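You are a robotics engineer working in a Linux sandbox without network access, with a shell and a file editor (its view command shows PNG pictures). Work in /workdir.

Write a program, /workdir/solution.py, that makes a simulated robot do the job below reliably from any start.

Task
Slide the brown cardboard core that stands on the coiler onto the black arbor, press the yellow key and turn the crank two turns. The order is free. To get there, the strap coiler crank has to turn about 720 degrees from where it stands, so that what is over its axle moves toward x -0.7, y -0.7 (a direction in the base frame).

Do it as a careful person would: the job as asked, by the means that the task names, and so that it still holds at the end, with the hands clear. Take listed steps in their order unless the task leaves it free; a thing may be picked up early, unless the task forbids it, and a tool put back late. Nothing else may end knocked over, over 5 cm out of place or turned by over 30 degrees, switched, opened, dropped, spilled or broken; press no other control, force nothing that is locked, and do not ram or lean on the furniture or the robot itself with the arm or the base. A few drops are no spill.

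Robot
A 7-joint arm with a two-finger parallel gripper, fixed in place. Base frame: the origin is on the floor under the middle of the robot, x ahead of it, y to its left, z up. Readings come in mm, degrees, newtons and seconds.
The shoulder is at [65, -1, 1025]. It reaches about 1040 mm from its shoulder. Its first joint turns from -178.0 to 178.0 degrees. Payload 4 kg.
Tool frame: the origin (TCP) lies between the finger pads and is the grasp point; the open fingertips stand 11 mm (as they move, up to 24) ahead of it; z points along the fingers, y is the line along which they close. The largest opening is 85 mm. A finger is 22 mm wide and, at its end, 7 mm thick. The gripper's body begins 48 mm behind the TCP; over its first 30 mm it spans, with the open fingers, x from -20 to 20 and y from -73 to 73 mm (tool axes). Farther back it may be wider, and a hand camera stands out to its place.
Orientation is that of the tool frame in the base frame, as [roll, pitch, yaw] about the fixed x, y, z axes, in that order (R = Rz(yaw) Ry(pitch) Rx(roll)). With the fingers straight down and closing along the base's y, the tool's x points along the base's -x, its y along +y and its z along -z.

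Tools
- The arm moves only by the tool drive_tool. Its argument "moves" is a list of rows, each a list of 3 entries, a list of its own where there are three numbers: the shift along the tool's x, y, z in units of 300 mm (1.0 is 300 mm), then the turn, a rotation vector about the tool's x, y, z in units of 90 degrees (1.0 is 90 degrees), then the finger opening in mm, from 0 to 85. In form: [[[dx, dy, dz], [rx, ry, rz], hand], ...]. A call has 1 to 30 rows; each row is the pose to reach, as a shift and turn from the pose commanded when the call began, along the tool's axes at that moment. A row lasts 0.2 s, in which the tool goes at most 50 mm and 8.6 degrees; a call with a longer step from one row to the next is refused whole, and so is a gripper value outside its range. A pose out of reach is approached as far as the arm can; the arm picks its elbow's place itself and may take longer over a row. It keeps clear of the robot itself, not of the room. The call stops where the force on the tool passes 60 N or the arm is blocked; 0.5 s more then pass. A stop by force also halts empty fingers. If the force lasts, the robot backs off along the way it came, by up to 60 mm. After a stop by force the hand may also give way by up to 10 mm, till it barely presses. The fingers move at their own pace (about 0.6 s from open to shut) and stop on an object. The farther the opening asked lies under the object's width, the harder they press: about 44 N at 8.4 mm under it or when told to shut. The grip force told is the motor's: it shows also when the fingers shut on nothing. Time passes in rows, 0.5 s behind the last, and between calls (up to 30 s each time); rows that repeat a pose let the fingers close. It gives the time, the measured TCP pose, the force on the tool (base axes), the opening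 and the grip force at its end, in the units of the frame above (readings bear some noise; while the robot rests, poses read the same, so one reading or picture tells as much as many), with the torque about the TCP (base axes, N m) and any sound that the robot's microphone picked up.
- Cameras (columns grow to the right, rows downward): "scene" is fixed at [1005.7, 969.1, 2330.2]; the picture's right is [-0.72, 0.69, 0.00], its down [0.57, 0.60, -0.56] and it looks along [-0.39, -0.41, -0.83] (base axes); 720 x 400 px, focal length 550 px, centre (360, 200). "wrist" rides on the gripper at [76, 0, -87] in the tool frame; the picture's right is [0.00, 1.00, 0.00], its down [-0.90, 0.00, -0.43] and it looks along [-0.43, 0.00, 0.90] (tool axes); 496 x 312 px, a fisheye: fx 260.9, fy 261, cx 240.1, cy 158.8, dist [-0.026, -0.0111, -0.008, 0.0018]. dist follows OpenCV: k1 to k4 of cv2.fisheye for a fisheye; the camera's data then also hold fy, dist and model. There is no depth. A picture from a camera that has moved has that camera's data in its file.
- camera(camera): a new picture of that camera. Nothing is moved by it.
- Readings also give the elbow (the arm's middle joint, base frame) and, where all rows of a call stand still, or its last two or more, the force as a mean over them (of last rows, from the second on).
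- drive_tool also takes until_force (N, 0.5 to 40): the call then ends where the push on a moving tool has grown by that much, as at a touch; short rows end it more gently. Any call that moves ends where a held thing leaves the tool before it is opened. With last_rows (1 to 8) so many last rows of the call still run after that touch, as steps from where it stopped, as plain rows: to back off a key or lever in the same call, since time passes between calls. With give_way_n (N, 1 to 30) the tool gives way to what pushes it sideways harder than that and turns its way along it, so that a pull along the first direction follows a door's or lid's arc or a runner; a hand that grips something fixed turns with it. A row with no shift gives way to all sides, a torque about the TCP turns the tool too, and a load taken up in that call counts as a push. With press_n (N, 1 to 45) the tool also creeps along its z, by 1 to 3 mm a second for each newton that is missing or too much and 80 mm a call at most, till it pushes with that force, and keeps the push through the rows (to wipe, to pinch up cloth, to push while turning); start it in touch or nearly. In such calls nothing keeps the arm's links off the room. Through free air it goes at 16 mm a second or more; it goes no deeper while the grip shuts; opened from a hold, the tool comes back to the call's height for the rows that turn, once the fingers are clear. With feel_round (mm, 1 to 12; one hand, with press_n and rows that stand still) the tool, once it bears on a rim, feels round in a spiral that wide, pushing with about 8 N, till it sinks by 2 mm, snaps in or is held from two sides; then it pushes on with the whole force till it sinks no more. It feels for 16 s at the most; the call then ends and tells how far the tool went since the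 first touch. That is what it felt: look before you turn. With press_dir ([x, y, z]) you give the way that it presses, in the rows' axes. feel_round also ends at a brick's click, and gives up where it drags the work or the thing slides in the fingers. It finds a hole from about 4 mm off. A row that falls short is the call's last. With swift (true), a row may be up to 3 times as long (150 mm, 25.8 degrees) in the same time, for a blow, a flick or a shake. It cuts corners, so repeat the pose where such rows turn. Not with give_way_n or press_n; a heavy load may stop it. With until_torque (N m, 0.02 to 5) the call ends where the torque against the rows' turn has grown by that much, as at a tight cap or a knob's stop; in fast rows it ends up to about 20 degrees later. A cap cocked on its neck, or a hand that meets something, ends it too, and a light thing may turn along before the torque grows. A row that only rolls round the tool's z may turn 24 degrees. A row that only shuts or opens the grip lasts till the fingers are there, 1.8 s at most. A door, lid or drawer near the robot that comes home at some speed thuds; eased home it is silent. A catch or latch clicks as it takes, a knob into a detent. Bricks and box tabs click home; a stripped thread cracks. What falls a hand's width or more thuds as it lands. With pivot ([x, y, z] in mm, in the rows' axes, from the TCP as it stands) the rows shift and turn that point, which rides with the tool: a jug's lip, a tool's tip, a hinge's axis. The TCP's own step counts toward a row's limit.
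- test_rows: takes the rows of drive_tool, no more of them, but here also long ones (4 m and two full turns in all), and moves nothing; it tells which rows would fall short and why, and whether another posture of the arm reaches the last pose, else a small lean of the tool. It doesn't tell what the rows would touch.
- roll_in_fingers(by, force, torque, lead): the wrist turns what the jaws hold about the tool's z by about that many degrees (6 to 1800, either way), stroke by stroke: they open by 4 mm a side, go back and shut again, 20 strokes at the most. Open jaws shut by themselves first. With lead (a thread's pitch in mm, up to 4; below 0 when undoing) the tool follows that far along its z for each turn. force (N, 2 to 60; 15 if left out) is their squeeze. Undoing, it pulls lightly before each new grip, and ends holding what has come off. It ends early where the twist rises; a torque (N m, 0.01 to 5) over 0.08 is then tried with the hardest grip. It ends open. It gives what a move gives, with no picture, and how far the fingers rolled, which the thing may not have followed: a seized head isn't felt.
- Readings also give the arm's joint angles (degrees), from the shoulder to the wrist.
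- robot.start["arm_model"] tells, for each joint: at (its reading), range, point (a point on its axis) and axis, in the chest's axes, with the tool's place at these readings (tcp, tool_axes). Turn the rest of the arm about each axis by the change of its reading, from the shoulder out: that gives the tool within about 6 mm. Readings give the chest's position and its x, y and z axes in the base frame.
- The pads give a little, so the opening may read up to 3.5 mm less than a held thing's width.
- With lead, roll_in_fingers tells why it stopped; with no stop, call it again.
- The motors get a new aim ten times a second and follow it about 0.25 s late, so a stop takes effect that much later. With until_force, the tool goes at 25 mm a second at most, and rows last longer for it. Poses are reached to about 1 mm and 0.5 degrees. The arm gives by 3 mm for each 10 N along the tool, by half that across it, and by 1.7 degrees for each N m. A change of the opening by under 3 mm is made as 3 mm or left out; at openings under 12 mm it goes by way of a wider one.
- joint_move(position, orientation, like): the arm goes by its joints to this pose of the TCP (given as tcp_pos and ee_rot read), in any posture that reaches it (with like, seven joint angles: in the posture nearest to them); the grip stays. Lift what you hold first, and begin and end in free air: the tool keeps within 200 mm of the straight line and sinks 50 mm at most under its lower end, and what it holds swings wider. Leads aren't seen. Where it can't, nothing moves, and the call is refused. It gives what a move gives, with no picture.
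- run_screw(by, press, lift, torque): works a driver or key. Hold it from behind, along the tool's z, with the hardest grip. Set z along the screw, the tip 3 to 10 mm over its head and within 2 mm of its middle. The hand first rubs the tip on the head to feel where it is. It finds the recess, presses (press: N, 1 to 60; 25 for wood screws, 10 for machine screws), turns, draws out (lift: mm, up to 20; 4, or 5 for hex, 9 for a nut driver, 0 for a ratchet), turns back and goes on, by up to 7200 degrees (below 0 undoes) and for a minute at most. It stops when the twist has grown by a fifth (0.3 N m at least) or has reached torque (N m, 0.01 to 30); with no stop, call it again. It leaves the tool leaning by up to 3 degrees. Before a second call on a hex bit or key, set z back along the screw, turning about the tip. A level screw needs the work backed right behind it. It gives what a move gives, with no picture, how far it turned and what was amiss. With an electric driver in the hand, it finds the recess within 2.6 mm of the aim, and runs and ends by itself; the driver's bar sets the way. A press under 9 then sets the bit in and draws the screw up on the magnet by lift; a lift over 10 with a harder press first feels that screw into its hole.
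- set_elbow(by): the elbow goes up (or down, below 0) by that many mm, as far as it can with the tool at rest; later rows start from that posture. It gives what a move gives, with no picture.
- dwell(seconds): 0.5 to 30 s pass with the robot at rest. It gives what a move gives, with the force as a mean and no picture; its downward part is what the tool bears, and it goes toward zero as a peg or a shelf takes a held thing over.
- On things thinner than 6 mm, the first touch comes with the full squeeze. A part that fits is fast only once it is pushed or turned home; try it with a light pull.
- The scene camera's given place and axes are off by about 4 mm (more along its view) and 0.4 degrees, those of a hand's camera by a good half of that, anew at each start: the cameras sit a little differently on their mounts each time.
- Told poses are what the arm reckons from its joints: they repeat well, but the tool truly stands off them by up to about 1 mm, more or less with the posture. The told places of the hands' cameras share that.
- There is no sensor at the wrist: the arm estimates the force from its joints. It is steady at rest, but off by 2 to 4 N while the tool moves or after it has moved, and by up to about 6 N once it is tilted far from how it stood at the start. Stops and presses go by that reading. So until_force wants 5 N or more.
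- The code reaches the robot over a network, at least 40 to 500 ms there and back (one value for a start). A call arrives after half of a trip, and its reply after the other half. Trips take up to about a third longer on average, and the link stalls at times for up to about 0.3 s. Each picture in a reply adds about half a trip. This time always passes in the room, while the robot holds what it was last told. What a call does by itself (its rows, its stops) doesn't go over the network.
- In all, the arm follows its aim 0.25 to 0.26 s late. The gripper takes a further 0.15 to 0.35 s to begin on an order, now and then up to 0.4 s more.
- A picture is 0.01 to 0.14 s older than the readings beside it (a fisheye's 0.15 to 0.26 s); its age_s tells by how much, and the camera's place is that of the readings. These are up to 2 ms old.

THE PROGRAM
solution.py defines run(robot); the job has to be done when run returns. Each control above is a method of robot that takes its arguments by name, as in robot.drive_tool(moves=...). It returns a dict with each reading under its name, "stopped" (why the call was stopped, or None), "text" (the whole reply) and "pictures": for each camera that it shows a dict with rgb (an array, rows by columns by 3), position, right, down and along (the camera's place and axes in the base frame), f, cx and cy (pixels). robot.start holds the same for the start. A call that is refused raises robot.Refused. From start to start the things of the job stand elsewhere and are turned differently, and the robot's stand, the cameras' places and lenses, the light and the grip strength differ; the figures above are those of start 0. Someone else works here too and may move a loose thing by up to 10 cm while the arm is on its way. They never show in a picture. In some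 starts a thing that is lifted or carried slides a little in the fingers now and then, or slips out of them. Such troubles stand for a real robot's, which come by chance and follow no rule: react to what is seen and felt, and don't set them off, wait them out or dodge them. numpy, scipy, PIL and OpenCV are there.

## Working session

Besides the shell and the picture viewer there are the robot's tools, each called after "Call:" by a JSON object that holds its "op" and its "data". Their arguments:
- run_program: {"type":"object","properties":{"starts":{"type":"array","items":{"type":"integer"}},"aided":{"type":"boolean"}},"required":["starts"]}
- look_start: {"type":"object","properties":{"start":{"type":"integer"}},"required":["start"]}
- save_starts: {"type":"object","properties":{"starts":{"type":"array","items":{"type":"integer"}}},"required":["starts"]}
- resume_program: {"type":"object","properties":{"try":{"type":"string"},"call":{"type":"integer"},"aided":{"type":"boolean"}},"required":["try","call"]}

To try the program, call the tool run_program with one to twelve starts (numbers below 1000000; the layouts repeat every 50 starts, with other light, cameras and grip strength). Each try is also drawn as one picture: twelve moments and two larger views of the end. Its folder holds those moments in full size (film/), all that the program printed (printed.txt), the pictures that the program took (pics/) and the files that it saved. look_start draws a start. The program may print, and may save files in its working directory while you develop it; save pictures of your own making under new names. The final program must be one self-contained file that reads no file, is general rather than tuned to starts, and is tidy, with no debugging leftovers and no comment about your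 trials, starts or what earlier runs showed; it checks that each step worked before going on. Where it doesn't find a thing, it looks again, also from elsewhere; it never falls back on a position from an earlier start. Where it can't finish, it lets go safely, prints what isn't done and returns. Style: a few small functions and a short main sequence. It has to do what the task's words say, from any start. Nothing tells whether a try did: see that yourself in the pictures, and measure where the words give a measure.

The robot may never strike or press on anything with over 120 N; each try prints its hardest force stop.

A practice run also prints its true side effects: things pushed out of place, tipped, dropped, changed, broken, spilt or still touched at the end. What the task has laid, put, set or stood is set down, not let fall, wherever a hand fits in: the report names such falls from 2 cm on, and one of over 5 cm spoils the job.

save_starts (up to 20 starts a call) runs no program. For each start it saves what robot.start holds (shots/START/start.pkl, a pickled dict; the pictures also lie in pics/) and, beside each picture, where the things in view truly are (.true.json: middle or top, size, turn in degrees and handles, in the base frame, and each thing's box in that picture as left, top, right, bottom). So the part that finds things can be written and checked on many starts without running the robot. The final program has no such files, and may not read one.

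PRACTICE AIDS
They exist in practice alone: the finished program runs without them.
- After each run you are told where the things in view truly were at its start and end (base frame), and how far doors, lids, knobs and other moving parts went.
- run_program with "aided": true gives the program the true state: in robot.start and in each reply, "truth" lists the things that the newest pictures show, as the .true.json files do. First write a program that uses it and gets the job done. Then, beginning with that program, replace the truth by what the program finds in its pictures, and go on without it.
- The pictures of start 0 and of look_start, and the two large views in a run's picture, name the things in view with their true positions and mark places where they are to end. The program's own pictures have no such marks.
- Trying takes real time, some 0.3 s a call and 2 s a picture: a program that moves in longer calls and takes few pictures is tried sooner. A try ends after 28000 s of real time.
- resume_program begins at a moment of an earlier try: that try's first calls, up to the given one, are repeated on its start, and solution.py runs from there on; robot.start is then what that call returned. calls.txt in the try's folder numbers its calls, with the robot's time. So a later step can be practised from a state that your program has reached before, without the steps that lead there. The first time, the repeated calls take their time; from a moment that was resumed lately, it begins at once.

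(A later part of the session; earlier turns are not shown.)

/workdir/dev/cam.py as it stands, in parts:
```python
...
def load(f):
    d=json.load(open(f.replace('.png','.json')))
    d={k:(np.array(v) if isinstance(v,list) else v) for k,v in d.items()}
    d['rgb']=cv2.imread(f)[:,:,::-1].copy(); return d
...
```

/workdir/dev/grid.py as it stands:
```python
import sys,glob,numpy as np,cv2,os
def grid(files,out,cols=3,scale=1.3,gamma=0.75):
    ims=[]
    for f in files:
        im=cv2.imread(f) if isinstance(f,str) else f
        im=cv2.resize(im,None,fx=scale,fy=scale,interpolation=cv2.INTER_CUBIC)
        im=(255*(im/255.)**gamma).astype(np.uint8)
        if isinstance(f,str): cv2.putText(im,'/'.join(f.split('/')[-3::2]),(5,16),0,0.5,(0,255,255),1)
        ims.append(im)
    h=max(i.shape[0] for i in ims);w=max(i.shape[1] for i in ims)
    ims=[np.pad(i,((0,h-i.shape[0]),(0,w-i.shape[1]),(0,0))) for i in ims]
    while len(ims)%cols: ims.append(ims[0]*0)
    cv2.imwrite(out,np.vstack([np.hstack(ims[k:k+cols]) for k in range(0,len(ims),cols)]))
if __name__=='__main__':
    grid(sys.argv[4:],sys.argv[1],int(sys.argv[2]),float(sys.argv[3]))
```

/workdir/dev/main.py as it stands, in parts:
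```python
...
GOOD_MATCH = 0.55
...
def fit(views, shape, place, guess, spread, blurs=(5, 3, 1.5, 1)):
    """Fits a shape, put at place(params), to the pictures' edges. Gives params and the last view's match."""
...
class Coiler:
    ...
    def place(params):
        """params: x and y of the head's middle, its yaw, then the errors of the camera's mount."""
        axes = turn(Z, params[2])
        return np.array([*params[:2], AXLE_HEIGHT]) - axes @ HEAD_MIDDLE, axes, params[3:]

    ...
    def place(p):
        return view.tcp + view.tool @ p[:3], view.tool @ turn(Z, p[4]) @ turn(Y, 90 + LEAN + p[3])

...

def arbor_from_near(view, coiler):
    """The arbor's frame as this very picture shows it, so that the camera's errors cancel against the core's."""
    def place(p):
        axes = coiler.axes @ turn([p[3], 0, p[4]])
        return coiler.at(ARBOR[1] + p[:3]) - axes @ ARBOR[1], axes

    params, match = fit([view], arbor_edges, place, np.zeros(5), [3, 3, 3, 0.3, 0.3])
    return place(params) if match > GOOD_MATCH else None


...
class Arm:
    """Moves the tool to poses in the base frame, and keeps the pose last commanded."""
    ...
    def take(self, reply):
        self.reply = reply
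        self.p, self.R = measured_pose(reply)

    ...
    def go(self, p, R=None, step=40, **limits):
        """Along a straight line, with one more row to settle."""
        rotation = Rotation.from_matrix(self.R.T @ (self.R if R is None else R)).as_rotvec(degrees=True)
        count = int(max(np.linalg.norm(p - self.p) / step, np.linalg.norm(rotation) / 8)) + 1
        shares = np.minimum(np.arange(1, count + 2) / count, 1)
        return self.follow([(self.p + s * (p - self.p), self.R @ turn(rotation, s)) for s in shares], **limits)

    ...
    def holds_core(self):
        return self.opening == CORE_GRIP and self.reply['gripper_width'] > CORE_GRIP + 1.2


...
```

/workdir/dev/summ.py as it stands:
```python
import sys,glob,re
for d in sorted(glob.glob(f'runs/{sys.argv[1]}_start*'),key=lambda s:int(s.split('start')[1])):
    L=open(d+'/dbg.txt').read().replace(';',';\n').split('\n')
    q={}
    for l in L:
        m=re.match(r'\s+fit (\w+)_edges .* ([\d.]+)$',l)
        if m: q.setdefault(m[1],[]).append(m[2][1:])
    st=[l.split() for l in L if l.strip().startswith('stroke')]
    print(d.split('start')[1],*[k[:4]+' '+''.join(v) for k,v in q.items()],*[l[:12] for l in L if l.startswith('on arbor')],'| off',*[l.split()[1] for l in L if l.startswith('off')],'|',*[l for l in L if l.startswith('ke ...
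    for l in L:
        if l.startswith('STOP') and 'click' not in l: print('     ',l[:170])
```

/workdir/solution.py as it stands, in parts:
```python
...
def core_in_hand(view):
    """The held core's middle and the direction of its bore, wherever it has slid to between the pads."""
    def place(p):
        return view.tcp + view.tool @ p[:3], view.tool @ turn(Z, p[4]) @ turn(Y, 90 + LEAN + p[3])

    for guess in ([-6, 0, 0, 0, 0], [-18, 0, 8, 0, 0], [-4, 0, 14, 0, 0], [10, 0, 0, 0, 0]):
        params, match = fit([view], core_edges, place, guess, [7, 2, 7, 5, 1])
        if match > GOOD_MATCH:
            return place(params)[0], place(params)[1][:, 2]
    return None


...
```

Call:
{"op": "run_program", "data": {"starts": [14,25,19,20,22,23,24,26,27,28]}}

```text
start 14: the program ran to its end; ended at 232 s after 120 calls; force stops 0; side effects: none; picture: runs/019_start14/film.png
truly, at the start (base frame, mm): card core middle [765.0, -32.0, 935.0], turned -110.0 degrees; coiler arbor end top [740.0, 190.0, 857.0], turned 180.0 degrees; strap coiler zero key middle [663.0, -50.0, 825.0], slid to -0.0 (shut 0.0, open 5.0); strap coiler crank middle [740.0, -324.0, 792.0], turned to 0.0 degrees (shut 0.0, open 360.0)
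truly, at the end (base frame, mm): card core middle [740.0, 190.0, 837.0], turned -180.0 degrees; coiler arbor end top [740.0, 190.0, 857.0], turned 180.0 degrees; strap coiler zero key middle [663.0, -50.0, 825.0], slid to -0.0 (shut 0.0, open 5.0); strap coiler crank middle [740.0, -324.0, 792.0], turned to 719.9 degrees (shut 0.0, open 360.0)
truly, parts that move: strap coiler zero key slides from 0 (shut) to 5 (open) mm: -0 at the start, -0 to 5 on the way, -0 at the end; strap coiler crank turns from 0 (shut) to 360 (open) degrees: 0 at the start, -0.1 to 719.9 on the way, 719.9 at the end; strap coiler arbor turns from 0 (shut) to 360 (open) degrees: 0 at the start, 0 to 0 on the way, -0 at the end; strap coiler roll turntable turns from 0 (shut) to 360 (open) degrees: -0 at the start, -0 to 584.6 on the way, 584.6 at the end

start 25: the program ran to its end; ended at 238 s after 120 calls; force stops 0; side effects: none; picture: runs/019_start25/film.png
truly, at the start (base frame, mm): card core middle [665.0, 416.0, 935.0], turned 122.0 degrees; coiler arbor end top [354.0, 693.0, 857.0], turned -135.0 degrees; strap coiler zero key middle [469.0, 469.0, 825.0], slid to -0.0 (shut 0.0, open 5.0); strap coiler crank middle [717.0, 330.0, 792.0], turned to 0.0 degrees (shut 0.0, open 360.0)
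truly, at the end (base frame, mm): card core middle [348.0, 698.0, 837.0], turned 45.0 degrees; coiler arbor end top [354.0, 693.0, 857.0], turned -135.0 degrees; strap coiler zero key middle [469.0, 469.0, 825.0], slid to -0.0 (shut 0.0, open 5.0); strap coiler crank middle [718.0, 331.0, 792.0], turned to 721.7 degrees (shut 0.0, open 360.0)
truly, parts that move: strap coiler zero key slides from 0 (shut) to 5 (open) mm: -0 at the start, -0 to 5 on the way, -0 at the end; strap coiler crank turns from 0 (shut) to 360 (open) degrees: 0 at the start, 0 to 721.7 on the way, 721.7 at the end; strap coiler arbor turns from 0 (shut) to 360 (open) degrees: 0 at the start, 0 to 0 on the way, -0 at the end; strap coiler roll turntable turns from 0 (shut) to 360 (open) degrees: -0 at the start, -0 to 581.3 on the way, 581.3 at the end

start 19: the program ran to its end; ended at 261 s after 129 calls; force stops 0; side effects: none; picture: runs/019_start19/film.png
truly, at the start (base frame, mm): card core middle [426.0, 420.0, 935.0], turned 147.0 degrees; coiler arbor end top [318.0, 587.0, 857.0], turned -135.0 degrees; strap coiler zero key middle [434.0, 363.0, 825.0], slid to -0.0 (shut 0.0, open 5.0); strap coiler crank middle [681.0, 224.0, 792.0], turned to 0.0 degrees (shut 0.0, open 360.0)
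truly, at the end (base frame, mm): card core middle [318.0, 587.0, 837.0], turned 45.0 degrees; coiler arbor end top [318.0, 587.0, 857.0], turned -135.0 degrees; strap coiler zero key middle [434.0, 363.0, 825.0], slid to -0.0 (shut 0.0, open 5.0); strap coiler crank middle [681.0, 224.0, 792.0], turned to 719.9 degrees (shut 0.0, open 360.0)
truly, parts that move: strap coiler zero key slides from 0 (shut) to 5 (open) mm: -0 at the start, -0 to 5 on the way, -0 at the end; strap coiler crank turns from 0 (shut) to 360 (open) degrees: 0 at the start, 0 to 719.9 on the way, 719.9 at the end; strap coiler arbor turns from 0 (shut) to 360 (open) degrees: 0 at the start, 0 to 0 on the way, -0 at the end; strap coiler roll turntable turns from 0 (shut) to 360 (open) degrees: -0 at the start, -0 to 582.3 on the way, 582.3 at the end

start 20: the program ran to its end; ended at 246 s after 120 calls; force stops 0; side effects: none; picture: runs/019_start20/film.png
truly, at the start (base frame, mm): card core middle [740.0, -78.0, 935.0], turned 132.0 degrees; coiler arbor end top [740.0, 190.0, 857.0], turned 180.0 degrees; strap coiler zero key middle [663.0, -50.0, 825.0], slid to -0.0 (shut 0.0, open 5.0); strap coiler crank middle [740.0, -324.0, 792.0], turned to 0.0 degrees (shut 0.0, open 360.0)
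truly, at the end (base frame, mm): card core middle [740.0, 191.0, 837.0], turned 0.0 degrees; coiler arbor end top [740.0, 190.0, 857.0], turned 180.0 degrees; strap coiler zero key middle [663.0, -50.0, 825.0], slid to -0.0 (shut 0.0, open 5.0); strap coiler crank middle [740.0, -324.0, 792.0], turned to 720.4 degrees (shut 0.0, open 360.0)
truly, parts that move: strap coiler zero key slides from 0 (shut) to 5 (open) mm: -0 at the start, -0 to 5 on the way, -0 at the end; strap coiler crank turns from 0 (shut) to 360 (open) degrees: 0 at the start, 0 to 720.4 on the way, 720.4 at the end; strap coiler arbor turns from 0 (shut) to 360 (open) degrees: 0 at the start, 0 to 0 on the way, -0 at the end; strap coiler roll turntable turns from 0 (shut) to 360 (open) degrees: -0 at the start, -0 to 583.4 on the way, 583.4 at the end

start 22: the program ran to its end; ended at 229 s after 117 calls; force stops 0; side effects: none; picture: runs/019_start22/film.png
truly, at the start (base frame, mm): card core middle [573.0, 468.0, 935.0], turned -166.0 degrees; coiler arbor end top [318.0, 728.0, 857.0], turned -135.0 degrees; strap coiler zero key middle [434.0, 504.0, 825.0], slid to -0.0 (shut 0.0, open 5.0); strap coiler crank middle [681.0, 365.0, 792.0], turned to 0.0 degrees (shut 0.0, open 360.0)
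truly, at the end (base frame, mm): card core middle [318.0, 728.0, 837.0], turned -135.0 degrees; coiler arbor end top [318.0, 728.0, 857.0], turned -135.0 degrees; strap coiler zero key middle [434.0, 504.0, 825.0], slid to -0.0 (shut 0.0, open 5.0); strap coiler crank middle [683.0, 366.0, 792.0], turned to 722.2 degrees (shut 0.0, open 360.0)
truly, parts that move: strap coiler zero key slides from 0 (shut) to 5 (open) mm: -0 at the start, -0 to 5 on the way, -0 at the end; strap coiler crank turns from 0 (shut) to 360 (open) degrees: 0 at the start, 0 to 722.2 on the way, 722.2 at the end; strap coiler arbor turns from 0 (shut) to 360 (open) degrees: 0 at the start, 0 to 0 on the way, -0 at the end; strap coiler roll turntable turns from 0 (shut) to 360 (open) degrees: -0 at the start, -0 to 590 on the way, 590 at the end

start 23: the program ran to its end; ended at 219 s after 116 calls; force stops 0; side effects: none; picture: runs/019_start23/film.png
truly, at the start (base frame, mm): card core middle [493.0, 456.0, 935.0], turned 159.0 degrees; coiler arbor end top [283.0, 693.0, 857.0], turned -135.0 degrees; strap coiler zero key middle [398.0, 469.0, 825.0], slid to -0.0 (shut 0.0, open 5.0); strap coiler crank middle [646.0, 330.0, 792.0], turned to 0.0 degrees (shut 0.0, open 360.0)
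truly, at the end (base frame, mm): card core middle [283.0, 694.0, 837.0], turned 45.0 degrees; coiler arbor end top [283.0, 693.0, 857.0], turned -135.0 degrees; strap coiler zero key middle [398.0, 469.0, 825.0], slid to -0.0 (shut 0.0, open 5.0); strap coiler crank middle [646.0, 330.0, 792.0], turned to 720.0 degrees (shut 0.0, open 360.0)
truly, parts that move: strap coiler zero key slides from 0 (shut) to 5 (open) mm: -0 at the start, -0 to 5 on the way, -0 at the end; strap coiler crank turns from 0 (shut) to 360 (open) degrees: 0 at the start, 0 to 720 on the way, 720 at the end; strap coiler arbor turns from 0 (shut) to 360 (open) degrees: 0 at the start, 0 to 0 on the way, -0 at the end; strap coiler roll turntable turns from 0 (shut) to 360 (open) degrees: -0 at the start, -0 to 583.6 on the way, 583.6 at the end

start 24: the program ran to its end; ended at 245 s after 123 calls; force stops 0; side effects: none; picture: runs/019_start24/film.png
truly, at the start (base frame, mm): card core middle [542.0, 455.0, 935.0], turned -139.0 degrees; coiler arbor end top [318.0, 658.0, 857.0], turned -135.0 degrees; strap coiler zero key middle [433.0, 433.0, 825.0], slid to -0.0 (shut 0.0, open 5.0); strap coiler crank middle [681.0, 294.0, 792.0], turned to 0.0 degrees (shut 0.0, open 360.0)
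truly, at the end (base frame, mm): card core middle [310.0, 665.0, 837.0], turned -135.0 degrees; coiler arbor end top [318.0, 658.0, 857.0], turned -135.0 degrees; strap coiler zero key middle [433.0, 433.0, 825.0], slid to -0.0 (shut 0.0, open 5.0); strap coiler crank middle [681.0, 294.0, 792.0], turned to 719.0 degrees (shut 0.0, open 360.0)
truly, parts that move: strap coiler zero key slides from 0 (shut) to 5 (open) mm: -0 at the start, -0 to 5 on the way, -0 at the end; strap coiler crank turns from 0 (shut) to 360 (open) degrees: 0 at the start, -0.3 to 719 on the way, 719 at the end; strap coiler arbor turns from 0 (shut) to 360 (open) degrees: 0 at the start, 0 to 0 on the way, -0 at the end; strap coiler roll turntable turns from 0 (shut) to 360 (open) degrees: -0 at the start, -0 to 579 on the way, 579 at the end

start 26: the program ran to its end; ended at 236 s after 116 calls; force stops 0; side effects: none; picture: runs/019_start26/film.png
truly, at the start (base frame, mm): card core middle [442.0, 496.0, 935.0], turned -1.0 degrees; coiler arbor end top [318.0, 658.0, 857.0], turned -135.0 degrees; strap coiler zero key middle [434.0, 433.0, 825.0], slid to -0.0 (shut 0.0, open 5.0); strap coiler crank middle [681.0, 294.0, 792.0], turned to 0.0 degrees (shut 0.0, open 360.0)
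truly, at the end (base frame, mm): card core middle [318.0, 658.0, 837.0], turned -135.0 degrees; coiler arbor end top [318.0, 658.0, 857.0], turned -135.0 degrees; strap coiler zero key middle [434.0, 433.0, 825.0], slid to -0.0 (shut 0.0, open 5.0); strap coiler crank middle [681.0, 294.0, 792.0], turned to 719.5 degrees (shut 0.0, open 360.0)
truly, parts that move: strap coiler zero key slides from 0 (shut) to 5 (open) mm: -0 at the start, -0 to 5 on the way, -0 at the end; strap coiler crank turns from 0 (shut) to 360 (open) degrees: 0 at the start, 0 to 719.5 on the way, 719.5 at the end; strap coiler arbor turns from 0 (shut) to 360 (open) degrees: 0 at the start, 0 to 0 on the way, -0 at the end; strap coiler roll turntable turns from 0 (shut) to 360 (open) degrees: -0 at the start, -0 to 578.1 on the way, 578.1 at the end

start 27: the program ran to its end; ended at 216 s after 120 calls; force stops 0; side effects: none; picture: runs/019_start27/film.png
truly, at the start (base frame, mm): card core middle [564.0, 462.0, 935.0], turned 137.0 degrees; coiler arbor end top [354.0, 622.0, 857.0], turned -135.0 degrees; strap coiler zero key middle [469.0, 398.0, 825.0], slid to -0.0 (shut 0.0, open 5.0); strap coiler crank middle [717.0, 259.0, 792.0], turned to 0.0 degrees (shut 0.0, open 360.0)
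truly, at the end (base frame, mm): card core middle [352.0, 622.0, 837.0], turned 45.0 degrees; coiler arbor end top [354.0, 622.0, 857.0], turned -135.0 degrees; strap coiler zero key middle [469.0, 398.0, 825.0], slid to -0.0 (shut 0.0, open 5.0); strap coiler crank middle [717.0, 260.0, 792.0], turned to 721.0 degrees (shut 0.0, open 360.0)
truly, parts that move: strap coiler zero key slides from 0 (shut) to 5 (open) mm: -0 at the start, -0 to 5 on the way, -0 at the end; strap coiler crank turns from 0 (shut) to 360 (open) degrees: 0 at the start, 0 to 721 on the way, 721 at the end; strap coiler arbor turns from 0 (shut) to 360 (open) degrees: 0 at the start, 0 to 0 on the way, -0 at the end; strap coiler roll turntable turns from 0 (shut) to 360 (open) degrees: -0 at the start, -0 to 582.6 on the way, 582.6 at the end

start 28: the program ran to its end; ended at 280 s after 123 calls; force stops 0; side effects: none; picture: runs/019_start28/film.png
truly, at the start (base frame, mm): card core middle [603.0, 462.0, 935.0], turned -12.0 degrees; coiler arbor end top [354.0, 693.0, 857.0], turned -135.0 degrees; strap coiler zero key middle [469.0, 469.0, 825.0], slid to -0.0 (shut 0.0, open 5.0); strap coiler crank middle [717.0, 330.0, 792.0], turned to 0.0 degrees (shut 0.0, open 360.0)
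truly, at the end (base frame, mm): card core middle [353.0, 692.0, 837.0], turned -135.0 degrees; coiler arbor end top [354.0, 693.0, 857.0], turned -135.0 degrees; strap coiler zero key middle [469.0, 469.0, 825.0], slid to -0.0 (shut 0.0, open 5.0); strap coiler crank middle [718.0, 331.0, 792.0], turned to 722.0 degrees (shut 0.0, open 360.0)
truly, parts that move: strap coiler zero key slides from 0 (shut) to 5 (open) mm: -0 at the start, -0 to 5 on the way, -0 at the end; strap coiler crank turns from 0 (shut) to 360 (open) degrees: 0 at the start, 0 to 722 on the way, 722 at the end; strap coiler arbor turns from 0 (shut) to 360 (open) degrees: 0 at the start, 0 to 0 on the way, -0 at the end; strap coiler roll turntable turns from 0 (shut) to 360 (open) degrees: -0 at the start, -0 to 584.8 on the way, 584.8 at the end
```

```bash
cd /workdir; cp solution.py dev/main.py; python3 dev/summ.py 019; for s in 19 24 25; do echo == $s; grep -v stroke runs/019_start$s/dbg.txt | cut -c1-150 | sed -n '9,$p' | grep -v "^look\|^coiler\|^ *-\?[0-9]" | head -24; done
```

```text
14 coil .7.73.85.75 core .79.85.81.78.74 arbo .92.93 hand .83.87 on arbor 471 | off 3.99 0.63 | key True [-76.9 232.2 -15. ] | n 17 F 11.0 w 21.6
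19 coil .59.76.79.74 core .73.28.34.42.86.82.76.76.76 arbo .92.88 hand .81.85 on arbor 471 | off 3.37 0.67 | key True [-77.1 232.5 -14.6] | n 17 F 13.0 w 22.0
20 coil .76.75.76.73 core .75.79.77.78.72 arbo .85.89 hand .74.76 on arbor 472 | off 6.44 0.4 | key True [-75.8 231.5 -15. ] | n 17 F 9.0 w 22.0
22 coil .69.72.81.73 core .76.79.8.71 arbo .93 hand .83.82 on arbor 470 | off 1.39 | key True [-77.1 232.1 -15. ] | n 17 F 14.0 w 21.5
23 coil .72.77.82.76 core .86.84.85.77.73 arbo .94.89 hand .85.82 on arbor 472 | off 3.0 1.38 | key True [-78.  230.7 -14.5] | n 16 F 9.0 w 23.5
24 coil .6.76.81.76 core .81.81.84.69.67.73 arbo .93.9.89 hand .84.85 on arbor 482 | off 7.86 3.56 0.52 | key True [-77.1 233.3 -14. ] | n 17 F 10.0 w 22.0
25 coil .52.67.8.68 core .72.77.74.64.71 arbo .87.89 hand .82.8 on arbor 479 | off 3.28 0.68 | key True [-77.5 232.7 -14.5] | n 17 F 12.0 w 22.0
26 coil .64.71.64.67 core .73.81.7.71.68 arbo .87.86 hand .79.78 on arbor 472 | off 2.65 0.38 | key True [-77.5 231.5 -15.2] | n 16 F 13.0 w 23.8
27 coil .62.68.81.71 core .74.81.75.73.75 arbo .87.9 hand .8.8 on arbor 469 | off 6.15 0.24 | key True [-76.7 233.4 -15.1] | n 17 F 12.0 w 22.0
28 coil .6.77.82.76 core .84.26.39.91.83.83.78.74 arbo .92.93 hand .85.85 on arbor 472 | off 6.3 0.6 | key True [-76.9 232.  -14.7] | n 17 F 13.0 w 21.9
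== 19
   fit core_edges [-0.6  0.6 -0.7] 0.73
   fit core_edges [0.2 2.  0.1] 0.28
   fit core_edges [-6.9 12.7 -1.1] 0.34
   fit core_edges [5.4 0.1 2.2] 0.42
core None
   fit core_edges [-0.5  2.6  0.5] 0.86
   fit core_edges [-0.1  2.  -0.3] 0.82
core [504.23196561 372.54563545 934.67461319]
   fit core_edges [ 2.4  1.4 -1.   0.4  0.4] 0.76
   fit arbor_edges [-2.1 -0.9 -1.1  0.  -0.1] 0.92
off 3.37 [  2.6 624.3  -1.1] 58 104
   fit core_edges [ 2.5  1.6 -0.8  0.5  0.4] 0.76
   fit arbor_edges [-2.1 -0.9 -1.3  0.1 -0.1] 0.88
off 0.67 [ 4.000e-01  6.222e+02 -1.000e-01] 58 104
   fit core_edges [ 0.8 -2.8 -1.4] 0.76
on arbor 471.4222288402488
   fit coiler_edges [-0.2 -0.1  0.  -0.6  1.1 -1.8  0.1  0.3  0. ] 0.74
STOP ['force: [1.2, -6.6, 1.0]', 'heard: click', "stopped in row 15: the force on the tool changed by as much as was asked; the commanded pose now lie
key True [-77.1 232.5 -14.6]
   fit handle_edges [5.5 0.1 3.  0.3] 0.81
   fit handle_edges [5.1 0.1 2.8 0.3] 0.85
crank 359.501505307504 1078.5220433322565 1079.1311550251041
== 24
   fit core_edges [-0.7 -0.5 -0.1] 0.81
   fit core_edges [-0.1 -1.4 -1. ] 0.81
core [541.6658279  453.10900272 934.01829368]
   fit core_edges [-6.   1.3  3.2  3.6  0.1] 0.84
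   fit arbor_edges [-0.8 -0.2 -0.2  0.  -0.1] 0.93
off 7.86 [ -3.9 637.2   2.6] 52 115
   fit core_edges [-5.4  1.5  4.9  6.3 -0. ] 0.69
   fit arbor_edges [-0.9 -0.7 -0.4  0.1 -0. ] 0.9
off 3.56 [  1.7 622.7  -0.8] 49 117
   fit core_edges [-5.5  1.2  4.9  6.4  0.2] 0.67
   fit arbor_edges [-0.7 -0.9 -0.1  0.1 -0.1] 0.89
off 0.52 [0.00e+00 6.22e+02 2.00e-01] 48 117
   fit core_edges [ 0.2 -0.5 -0.3] 0.73
on arbor 482.4868805364034
   fit coiler_edges [-0.3  0.2 -0.   1.2  0.4 -0.5 -0.1  0.2  0.1] 0.76
STOP ['force: [-3.3, -4.3, -2.0]', 'heard: click', "stopped in row 14: the force on the tool changed by as much as was asked; the commanded pose now l
key True [-77.1 233.3 -14. ]
   fit handle_edges [5.4 0.1 2.5 0.3] 0.84
   fit handle_edges [4.3 0.1 2.9 0.3] 0.85
crank 359.38279198316013 1078.8647774061135 1078.2977247916876
== 25
   fit core_edges [ 0.7 -0.2  0. ] 0.72
   fit core_edges [ 0.4 -0.9 -0.5] 0.77
core [665.25960906 414.91805416 934.48047627]
   fit core_edges [-1.4  0.5  1.5  1.5  0.3] 0.74
   fit arbor_edges [-0.6 -0.2  0.1  0.  -0. ] 0.87
off 3.28 [ -1.3 628.9  -1.8] 57 113
   fit core_edges [-1.3  1.   1.7  1.4 -0. ] 0.64
   fit arbor_edges [-0.8 -0.2 -0.1  0.1 -0.1] 0.89
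off 0.68 [-1.00e-01  6.22e+02 -4.00e-01] 57 113
   fit core_edges [ 0.6 -0.3 -0.6] 0.71
on arbor 479.3815888115097
   fit coiler_edges [ 0.1 -0.2 -0.  -0.1 -2.1 -4.9  0.1  0.1 -0.1] 0.68
STOP ['force: [-2.4, -3.0, -1.5]', 'heard: click', "stopped in row 14: the force on the tool changed by as much as was asked; the commanded pose now l
key True [-77.5 232.7 -14.5]
   fit handle_edges [5.7 0.1 3.8 0.3] 0.82
   fit handle_edges [4.5 0.1 3.3 0.3] 0.8
crank 359.65437168552967 1079.8208078464381 1081.4668682814327
```

```bash
cd /workdir; python3 - <<'E'
s=open('dev/main.py').read()
old=s[s.index("    for guess in ([-6, 0, 0, 0, 0]"):s.index("def arbor_from_near")]
new='''    guesses = [[x, 0, z, 0, 0] for x, z in ((-5, 0), (-18, 3), (-8, 12), (-22, 14), (8, 0))]
    params, match = max((fit([view], core_edges, place, guess, [7, 2, 7, 5, 1]) for guess in guesses), key=lambda f: f[1])
    centre, axes = place(params)
    return (centre, axes[:, 2]) if match > GOOD_MATCH else None


'''
s=s.replace(old,new)
open('dev/main.py','w').write(s)
E
cat > dev/inject.py <<'E'

import hashlib
_run=run; _follow=Arm.follow; _line_up=line_up; _look=Arm.look; _seat=seat_core
ST=dict(n=0,done=False)
def run(robot):
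    mode=MODES.get(round(robot.start['tcp_pos'][2],1)); print('MODE',mode)
    g=globals()
    g['press_key']=g['turn_crank']=lambda *a:None
    def drop(arm):
        arm.robot.drive_tool(moves=[[[0,0,0],[0,0,0],56]]*2); arm.take(arm.robot.drive_tool(moves=[[[0,0,0],[0,0,0],48]]*3)); ST['done']=True
    def follow(self,poses,**kw):
        held=self.holds_core()
        if held and not ST['done']:
            ST['n']+=1
            if mode=='lift' and ST['n']==1: _follow(self,poses,**kw); drop(self); return False
            if mode=='carry' and ST['n']==2: _follow(self,poses[:2],**kw); drop(self); return False
            if mode=='dropon' and kw.get('until_force') and len(poses)>12: _follow(self,poses[:8],**kw); drop(self); return False
            if mode=='short' and kw.get('until_force') and len(poses)>12: _follow(self,poses[:9],**kw); ST['done']=True; return False
        return _follow(self,poses,**kw)
    Arm.follow=follow
    def lu(arm,c):
        d=_line_up(arm,c)
        if not ST['done'] and mode in('miss','miss2'): arm.go(arm.p+(Z*6 if mode=='miss' else c.axes[:,0]*4)); ST['done']=True
        if not ST['done'] and mode=='back': ST['done']=True; return None
        return d
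    g['line_up']=lu
    _run(robot)
E
cat > dev/mk.py <<'E'
import sys,pickle
m=dict(a.split(':') for a in sys.argv[1:])
M={round(pickle.load(open(f'shots/{s}/start.pkl','rb'))['tcp_pos'][2],1):v for s,v in m.items()}
assert len(M)==len(m)
open('solution.py','w').write(open('dev/main.py').read()+f'\nMODES={M}\n'+open('dev/inject.py').read())
E
python3 dev/mk.py 29:lift 30:carry 31:dropon 32:short 33:miss 34:miss2 35:back
```

```text
(no output)
```

Call:
{"op": "run_program", "data": {"starts": [29,30,31,32,33,34,35], "aided": true}}

```text
start 29: the program ran to its end; ended at 66 s after 38 calls; force stops 0; side effects: none; picture: runs/020_start29/film.png
truly, at the start (base frame, mm): card core middle [461.0, 484.0, 935.0], turned 104.0 degrees; coiler arbor end top [247.0, 658.0, 857.0], turned -135.0 degrees; strap coiler zero key middle [363.0, 433.0, 825.0], slid to -0.0 (shut 0.0, open 5.0); strap coiler crank middle [611.0, 294.0, 792.0], turned to 0.0 degrees (shut 0.0, open 360.0)
truly, at the end (base frame, mm): card core middle [247.0, 658.0, 837.0], turned 45.0 degrees; coiler arbor end top [247.0, 658.0, 857.0], turned -135.0 degrees; strap coiler zero key middle [363.0, 433.0, 825.0], slid to -0.0 (shut 0.0, open 5.0); strap coiler arbor middle [291.0, 614.0, 840.0], turned to -0.0 degrees (shut 0.0, open 360.0)
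truly, parts that move: strap coiler zero key slides from 0 (shut) to 5 (open) mm: -0 at the start, -0 to -0 on the way, -0 at the end; strap coiler crank turns from 0 (shut) to 360 (open) degrees: 0 at the start, 0 to 0 on the way, 0 at the end; strap coiler arbor turns from 0 (shut) to 360 (open) degrees: 0 at the start, 0 to 0 on the way, -0 at the end; strap coiler roll turntable turns from 0 (shut) to 360 (open) degrees: -0 at the start, -0 to -0 on the way, -0 at the end
MODE lift

start 30: the program ran to its end; ended at 91 s after 47 calls; force stops 0; side effects: none; picture: runs/020_start30/film.png
truly, at the start (base frame, mm): card core middle [634.0, 382.0, 935.0], turned 147.0 degrees; coiler arbor end top [354.0, 693.0, 857.0], turned -135.0 degrees; strap coiler zero key middle [469.0, 469.0, 825.0], slid to -0.0 (shut 0.0, open 5.0); strap coiler crank middle [717.0, 330.0, 792.0], turned to 0.0 degrees (shut 0.0, open 360.0)
truly, at the end (base frame, mm): card core middle [353.0, 694.0, 837.0], turned 45.0 degrees; coiler arbor end top [354.0, 693.0, 857.0], turned -135.0 degrees; strap coiler arbor middle [397.0, 649.0, 840.0], turned to -0.0 degrees (shut 0.0, open 360.0)
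truly, parts that move: strap coiler zero key slides from 0 (shut) to 5 (open) mm: -0 at the start, -0 to -0 on the way, -0 at the end; strap coiler crank turns from 0 (shut) to 360 (open) degrees: 0 at the start, 0 to 0 on the way, 0 at the end; strap coiler arbor turns from 0 (shut) to 360 (open) degrees: 0 at the start, 0 to 0 on the way, -0 at the end; strap coiler roll turntable turns from 0 (shut) to 360 (open) degrees: -0 at the start, -0 to -0 on the way, -0 at the end
MODE carry

start 31: the program ran to its end; ended at 77 s after 45 calls; force stops 0; side effects: none; picture: runs/020_start31/film.png
truly, at the start (base frame, mm): card core middle [467.0, 557.0, 935.0], turned 117.0 degrees; coiler arbor end top [318.0, 658.0, 857.0], turned -135.0 degrees; strap coiler zero key middle [434.0, 433.0, 825.0], slid to -0.0 (shut 0.0, open 5.0); strap coiler crank middle [681.0, 294.0, 792.0], turned to 0.0 degrees (shut 0.0, open 360.0)
truly, at the end (base frame, mm): card core middle [317.0, 659.0, 837.0], turned 45.0 degrees; coiler arbor end top [318.0, 658.0, 857.0], turned -135.0 degrees; strap coiler crank middle [681.0, 294.0, 792.0], turned to 0.0 degrees (shut 0.0, open 360.0); strap coiler arbor middle [362.0, 614.0, 840.0], turned to 0.0 degrees (shut 0.0, open 360.0)
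truly, parts that move: strap coiler zero key slides from 0 (shut) to 5 (open) mm: -0 at the start, -0 to -0 on the way, -0 at the end; strap coiler crank turns from 0 (shut) to 360 (open) degrees: 0 at the start, 0 to 0 on the way, 0 at the end; strap coiler arbor turns from 0 (shut) to 360 (open) degrees: 0 at the start, 0 to 0 on the way, 0 at the end; strap coiler roll turntable turns from 0 (shut) to 360 (open) degrees: -0 at the start, -0 to -0 on the way, -0 at the end
MODE dropon

start 32: the program ran to its end; ended at 78 s after 43 calls; force stops 0; side effects: none; picture: runs/020_start32/film.png
truly, at the start (base frame, mm): card core middle [583.0, 465.0, 935.0], turned -137.0 degrees; coiler arbor end top [318.0, 658.0, 857.0], turned -135.0 degrees; strap coiler zero key middle [434.0, 433.0, 825.0], slid to -0.0 (shut 0.0, open 5.0); strap coiler crank middle [681.0, 294.0, 792.0], turned to 0.0 degrees (shut 0.0, open 360.0)
truly, at the end (base frame, mm): card core middle [317.0, 659.0, 837.0], turned -135.0 degrees; coiler arbor end top [318.0, 658.0, 857.0], turned -135.0 degrees; strap coiler zero key middle [434.0, 433.0, 825.0], slid to -0.0 (shut 0.0, open 5.0); strap coiler arbor middle [362.0, 614.0, 840.0], turned to 0.0 degrees (shut 0.0, open 360.0)
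truly, parts that move: strap coiler zero key slides from 0 (shut) to 5 (open) mm: -0 at the start, -0 to -0 on the way, -0 at the end; strap coiler crank turns from 0 (shut) to 360 (open) degrees: 0 at the start, 0 to 0 on the way, 0 at the end; strap coiler arbor turns from 0 (shut) to 360 (open) degrees: 0 at the start, 0 to 0 on the way, 0 at the end; strap coiler roll turntable turns from 0 (shut) to 360 (open) degrees: -0 at the start, -0 to -0 on the way, -0 at the end
MODE short

start 33: the program ran to its end; ended at 77 s after 42 calls; force stops 0; side effects: none; picture: runs/020_start33/film.png
truly, at the start (base frame, mm): card core middle [569.0, 428.0, 935.0], turned 119.0 degrees; coiler arbor end top [318.0, 658.0, 857.0], turned -135.0 degrees; strap coiler zero key middle [434.0, 433.0, 825.0], slid to -0.0 (shut 0.0, open 5.0); strap coiler crank middle [681.0, 294.0, 792.0], turned to 0.0 degrees (shut 0.0, open 360.0)
truly, at the end (base frame, mm): card core middle [317.0, 657.0, 837.0], turned 45.0 degrees; coiler arbor end top [318.0, 658.0, 857.0], turned -135.0 degrees; strap coiler zero key middle [434.0, 433.0, 825.0], slid to -0.0 (shut 0.0, open 5.0); strap coiler arbor middle [362.0, 614.0, 840.0], turned to -0.0 degrees (shut 0.0, open 360.0)
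truly, parts that move: strap coiler zero key slides from 0 (shut) to 5 (open) mm: -0 at the start, -0 to -0 on the way, -0 at the end; strap coiler crank turns from 0 (shut) to 360 (open) degrees: 0 at the start, 0 to 0 on the way, 0 at the end; strap coiler arbor turns from 0 (shut) to 360 (open) degrees: 0 at the start, 0 to 0 on the way, -0 at the end; strap coiler roll turntable turns from 0 (shut) to 360 (open) degrees: -0 at the start, -0 to -0 on the way, -0 at the end
MODE miss

start 34: the program ran to its end; ended at 68 s after 34 calls; force stops 0; side effects: none; picture: runs/020_start34/film.png
truly, at the start (base frame, mm): card core middle [645.0, 386.0, 935.0], turned -10.0 degrees; coiler arbor end top [318.0, 658.0, 857.0], turned -135.0 degrees; strap coiler zero key middle [434.0, 433.0, 825.0], slid to -0.0 (shut 0.0, open 5.0); strap coiler crank middle [681.0, 294.0, 792.0], turned to 0.0 degrees (shut 0.0, open 360.0)
truly, at the end (base frame, mm): card core middle [318.0, 658.0, 837.0], turned -135.0 degrees; coiler arbor end top [318.0, 658.0, 857.0], turned -135.0 degrees; strap coiler zero key middle [434.0, 433.0, 825.0], slid to -0.0 (shut 0.0, open 5.0); strap coiler arbor middle [362.0, 614.0, 840.0], turned to -0.0 degrees (shut 0.0, open 360.0)
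truly, parts that move: strap coiler zero key slides from 0 (shut) to 5 (open) mm: -0 at the start, -0 to -0 on the way, -0 at the end; strap coiler crank turns from 0 (shut) to 360 (open) degrees: 0 at the start, 0 to 0 on the way, 0 at the end; strap coiler arbor turns from 0 (shut) to 360 (open) degrees: 0 at the start, 0 to 0 on the way, -0 at the end; strap coiler roll turntable turns from 0 (shut) to 360 (open) degrees: -0 at the start, -0 to -0 on the way, -0 at the end
MODE miss2

start 35: the program ran to its end; ended at 117 s after 61 calls; force stops 0; side effects: none; picture: runs/020_start35/film.png
truly, at the start (base frame, mm): card core middle [606.0, 469.0, 935.0], turned 121.0 degrees; coiler arbor end top [354.0, 693.0, 857.0], turned -135.0 degrees; strap coiler zero key middle [469.0, 469.0, 825.0], slid to -0.0 (shut 0.0, open 5.0); strap coiler crank middle [717.0, 330.0, 792.0], turned to 0.0 degrees (shut 0.0, open 360.0)
truly, at the end (base frame, mm): card core middle [352.0, 695.0, 837.0], turned 45.0 degrees; coiler arbor end top [354.0, 693.0, 857.0], turned -135.0 degrees; strap coiler zero key middle [469.0, 469.0, 825.0], slid to -0.0 (shut 0.0, open 5.0); strap coiler arbor middle [397.0, 649.0, 840.0], turned to -0.0 degrees (shut 0.0, open 360.0)
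truly, parts that move: strap coiler zero key slides from 0 (shut) to 5 (open) mm: -0 at the start, -0 to -0 on the way, -0 at the end; strap coiler crank turns from 0 (shut) to 360 (open) degrees: 0 at the start, 0 to 0 on the way, 0 at the end; strap coiler arbor turns from 0 (shut) to 360 (open) degrees: 0 at the start, 0 to 0 on the way, -0 at the end; strap coiler roll turntable turns from 0 (shut) to 360 (open) degrees: -0 at the start, -0 to -0 on the way, -0 at the end
MODE back
```

```bash
cd /workdir; python3 dev/summ.py 020 | cut -c1-260; head -40 runs/020_start29/calls.txt | tr '\n' ';'
```

```text
29 coil .64.7.75 core .77.76.82.77.77.78.77.77.71.71.7.7.71.72 arbo .89.91 on arbor 472 | off 4.19 0.2 | | n 0 F 0 w 99
30 coil .63.7.8 core .84.85.83.85.81.81.81.81.81.79.79.79.79.79.75 arbo .9.9 on arbor 472 | off 3.9 0.66 | | n 0 F 0 w 99
31 coil .59.74.79 core .68.78.8.8.8.8.8.74.74.74.74.74.69.76 arbo .92.9 on arbor 542 on arbor 473 | off 4.49 0.55 | | n 0 F 0 w 99
32 coil .41.68.73 core .77.84.75.75.75.75.75.66.66.66.65.66.66.77 arbo .89.89 on arbor 531 on arbor 473 | off 5.63 0.64 | | n 0 F 0 w 99
33 coil .59.62.72 core .72.76.72.72.72.73.73.65.65.65.65.64.62.62.62.62.62.66.67.66.66.66.7 arbo .89.84.85.83 on arbor 470 | off 6.45 0.45 5.01 0.17 | | n 0 F 0 w 99
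      STOP ['force: [-2.5, -0.2, 0.4]', "stopped in row 5: the force on the tool changed by as much as was asked;
34 coil .42.69.82 core .76.74.77.77.77.77.77.7.7.7.7.69.75 arbo .86.88 on arbor 473 | off 2.08 0.65 | | n 0 F 0 w 99
35 coil .69.72.81 core .83.82.82.82.82.82.82.62.61.61.63.61.88.89.88.88.89.83.84.82.81.82.82.81.69.69.69.68.69.76 arbo .9.89.93.9 on arbor 473 | off 5.45 0.39 3.57 0.64 | | n 0 F 0 w 99
      STOP ['force: [-1.8, -1.6, -0.1]', 'stopped in row 1: the held thing left the tool;
1 8.6 s joint_move;2 9.6 s drive_tool;3 10.4 s drive_tool;4 10.5 s camera;5 19.5 s joint_move;6 20.6 s drive_tool;7 21.4 s drive_tool;8 21.5 s camera;9 23.1 s drive_tool;10 23.9 s drive_tool;11 24.0 s camera;12 26.2 s drive_tool;13 27.1 s drive_tool;14 27.2 s camera;15 28.6 s drive_tool;16 29.4 s drive_tool;17 29.5 s camera;18 33.9 s drive_tool;19 35.3 s drive_tool;20 36.8 s drive_tool;21 38.5 s drive_tool;22 39.7 s drive_tool;23 41.5 s drive_tool;24 45.2 s drive_tool;25 46.4 s drive_tool;26 47.2 s drive_tool;27 47.3 s camera;28 49.4 s drive_tool;29 50.2 s drive_tool;30 50.3 s camera;31 52.4 s drive_tool;32 59.2 s drive_tool;33 60.5 s drive_tool;34 62.1 s drive_tool;35 63.1 s drive_tool;36 63.9 s drive_tool;37 64.0 s camera;38 66.2 s drive_tool;
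```

View /workdir/runs/020_start30/film.png

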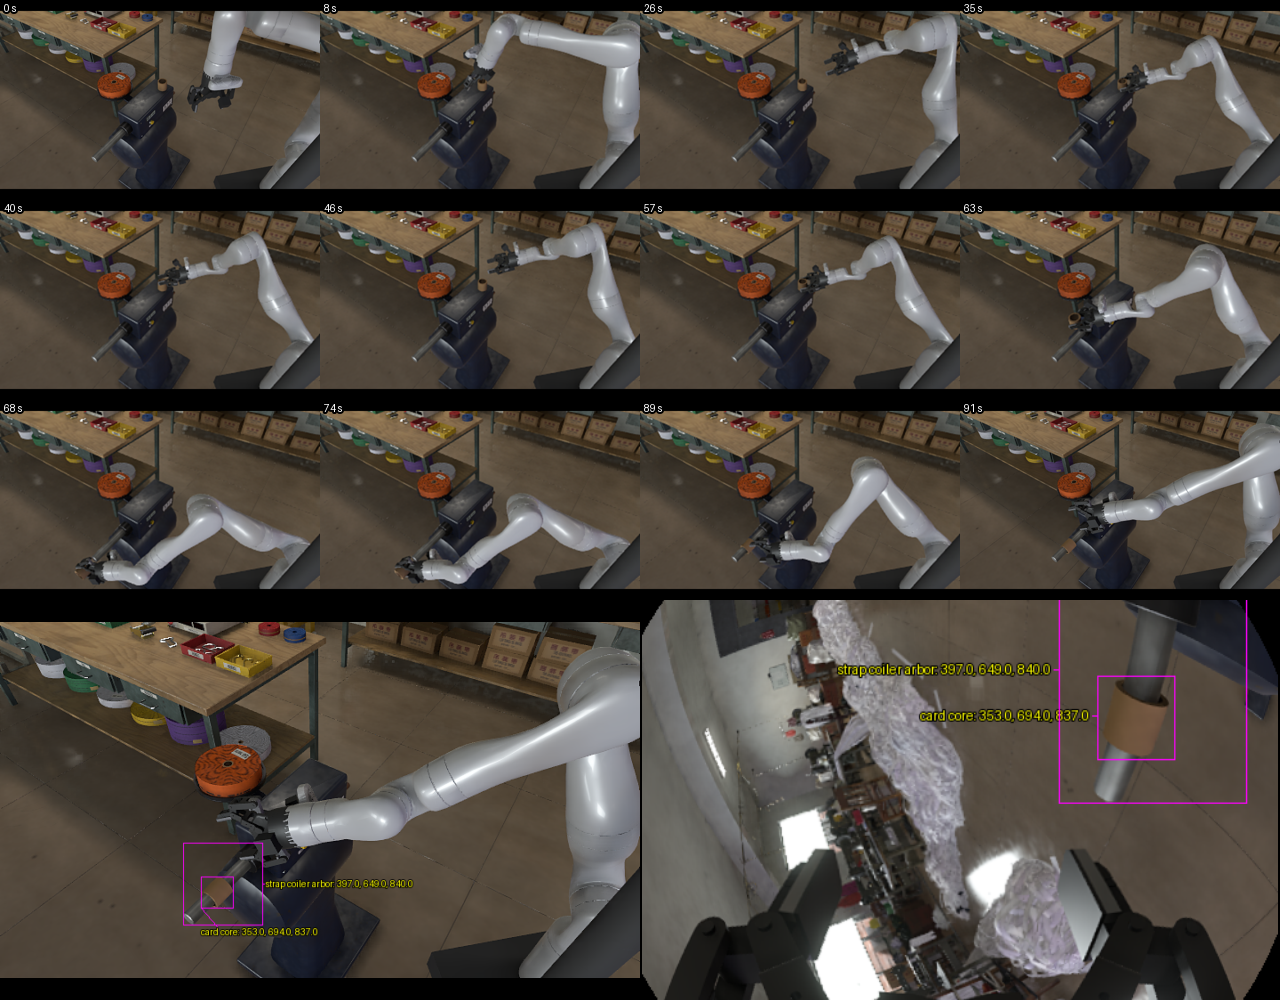

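```bash
cd /workdir; grep -v "fit " runs/020_start35/dbg.txt | cut -c1-220 | sed -n '7,16p'; sed -n '24,42p' runs/020_start35/calls.txt | tr '\n' ';'; grep "fit core" runs/020_start35/dbg.txt | sed -n '8,18p'; ls runs/020_start35/pics/*wrist.png runs/020_start33/pics/*wrist.png | cut -c10- | tr '\n' ' '
python3 - <<'E'
import sys,glob; sys.path.insert(0,'dev')
from grid import grid
a=sorted(glob.glob('runs/020_start35/pics/*wrist.png')); b=sorted(glob.glob('runs/020_start33/pics/*wrist.png'))
grid([a[2],a[6],a[7],a[8],b[6],b[7]],'pics/g.png',3,1.1)
E
```

```text
look 29.4 85.1 [ 30.  45.  25.  94.  76. -74. -48.]
core [605.70564905 467.13083718 934.46300753]
look 46.3 50.7 [ 79.  61.  -6.  84. -33. -33. -73.]
off 5.45 [ 2.000e-01  6.343e+02 -2.900e+00] 51 113
look 50.3 50.7 [ 71.  61. -14.  87. -22. -35. -75.]
off 0.39 [-1.000e-01  6.222e+02 -1.000e-01] 51 113
look 61.8 50.7 [ 37.  44.  17.  99.  68. -64. -42.]
STOP ['force: [-1.8, -1.6, -0.1]', 'stopped in row 1: the held thing left the tool; the commanded pose is now the measured one']
look 73.9 85.1 [ 18.  29.  28.  98.  98. -81. -58.]
look 77.9 85.1 [ 34.  40.  18. 103.  72. -66. -42.]
24 50.3 s drive_tool;25 50.6 s camera;26 52.9 s drive_tool;27 54.3 s drive_tool;28 58.2 s drive_tool;29 60.7 s drive_tool;30 61.8 s drive_tool;31 62.1 s camera;32 64.4 s drive_tool;33 65.1 s drive_tool;34 66.7 s drive_tool;35 69.3 s drive_tool;36 70.8 s drive_tool;37 72.8 s drive_tool;38 73.9 s drive_tool;39 74.3 s camera;40 76.9 s drive_tool;41 77.9 s drive_tool;42 78.3 s camera;   fit core_edges [-5.3  0.8  5.3  4.2 -0. ] 0.62
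   fit core_edges [ 7.9  0.9  2.3  4.2 -0. ] 0.61
   fit core_edges [-2.2  0.9 -6.7  4.3 -0.1] 0.61
   fit core_edges [11.8  0.9 -8.7  4.2 -0.1] 0.63
   fit core_edges [-18.2   0.8   5.3   4.2   0.1] 0.61
   fit core_edges [-3.3 -0.4 10.4  2.7  0.2] 0.88
   fit core_edges [ 9.8 -0.4  7.3  2.7  0.1] 0.89
   fit core_edges [-0.5 -0.4 -1.5  2.7  0.1] 0.88
   fit core_edges [13.7 -0.4 -3.7  2.8  0.1] 0.88
   fit core_edges [-16.2  -0.4  10.3   2.6   0.2] 0.89
   fit core_edges [-0.5  0.8 -0.1] 0.83
start33/pics/000_wrist.png start33/pics/005_wrist.png start33/pics/010_wrist.png start33/pics/014_wrist.png start33/pics/017_wrist.png start33/pics/028_wrist.png start33/pics/031_wrist.png start33/pics/039_wrist.png start33/pics/042_wrist.png start33/pics/052_wrist.png start35/pics/000_wrist.png start35/pics/005_wrist.png start35/pics/010_wrist.png start35/pics/014_wrist.png start35/pics/017_wrist.png start35/pics/028_wrist.png start35/pics/032_wrist.png start35/pics/039_wrist.png start35/pics/049_wrist.png start35/pics/053_wrist.png start35/pics/064_wrist.png start35/pics/068_wrist.png start35/pics/077_wrist.png 
```

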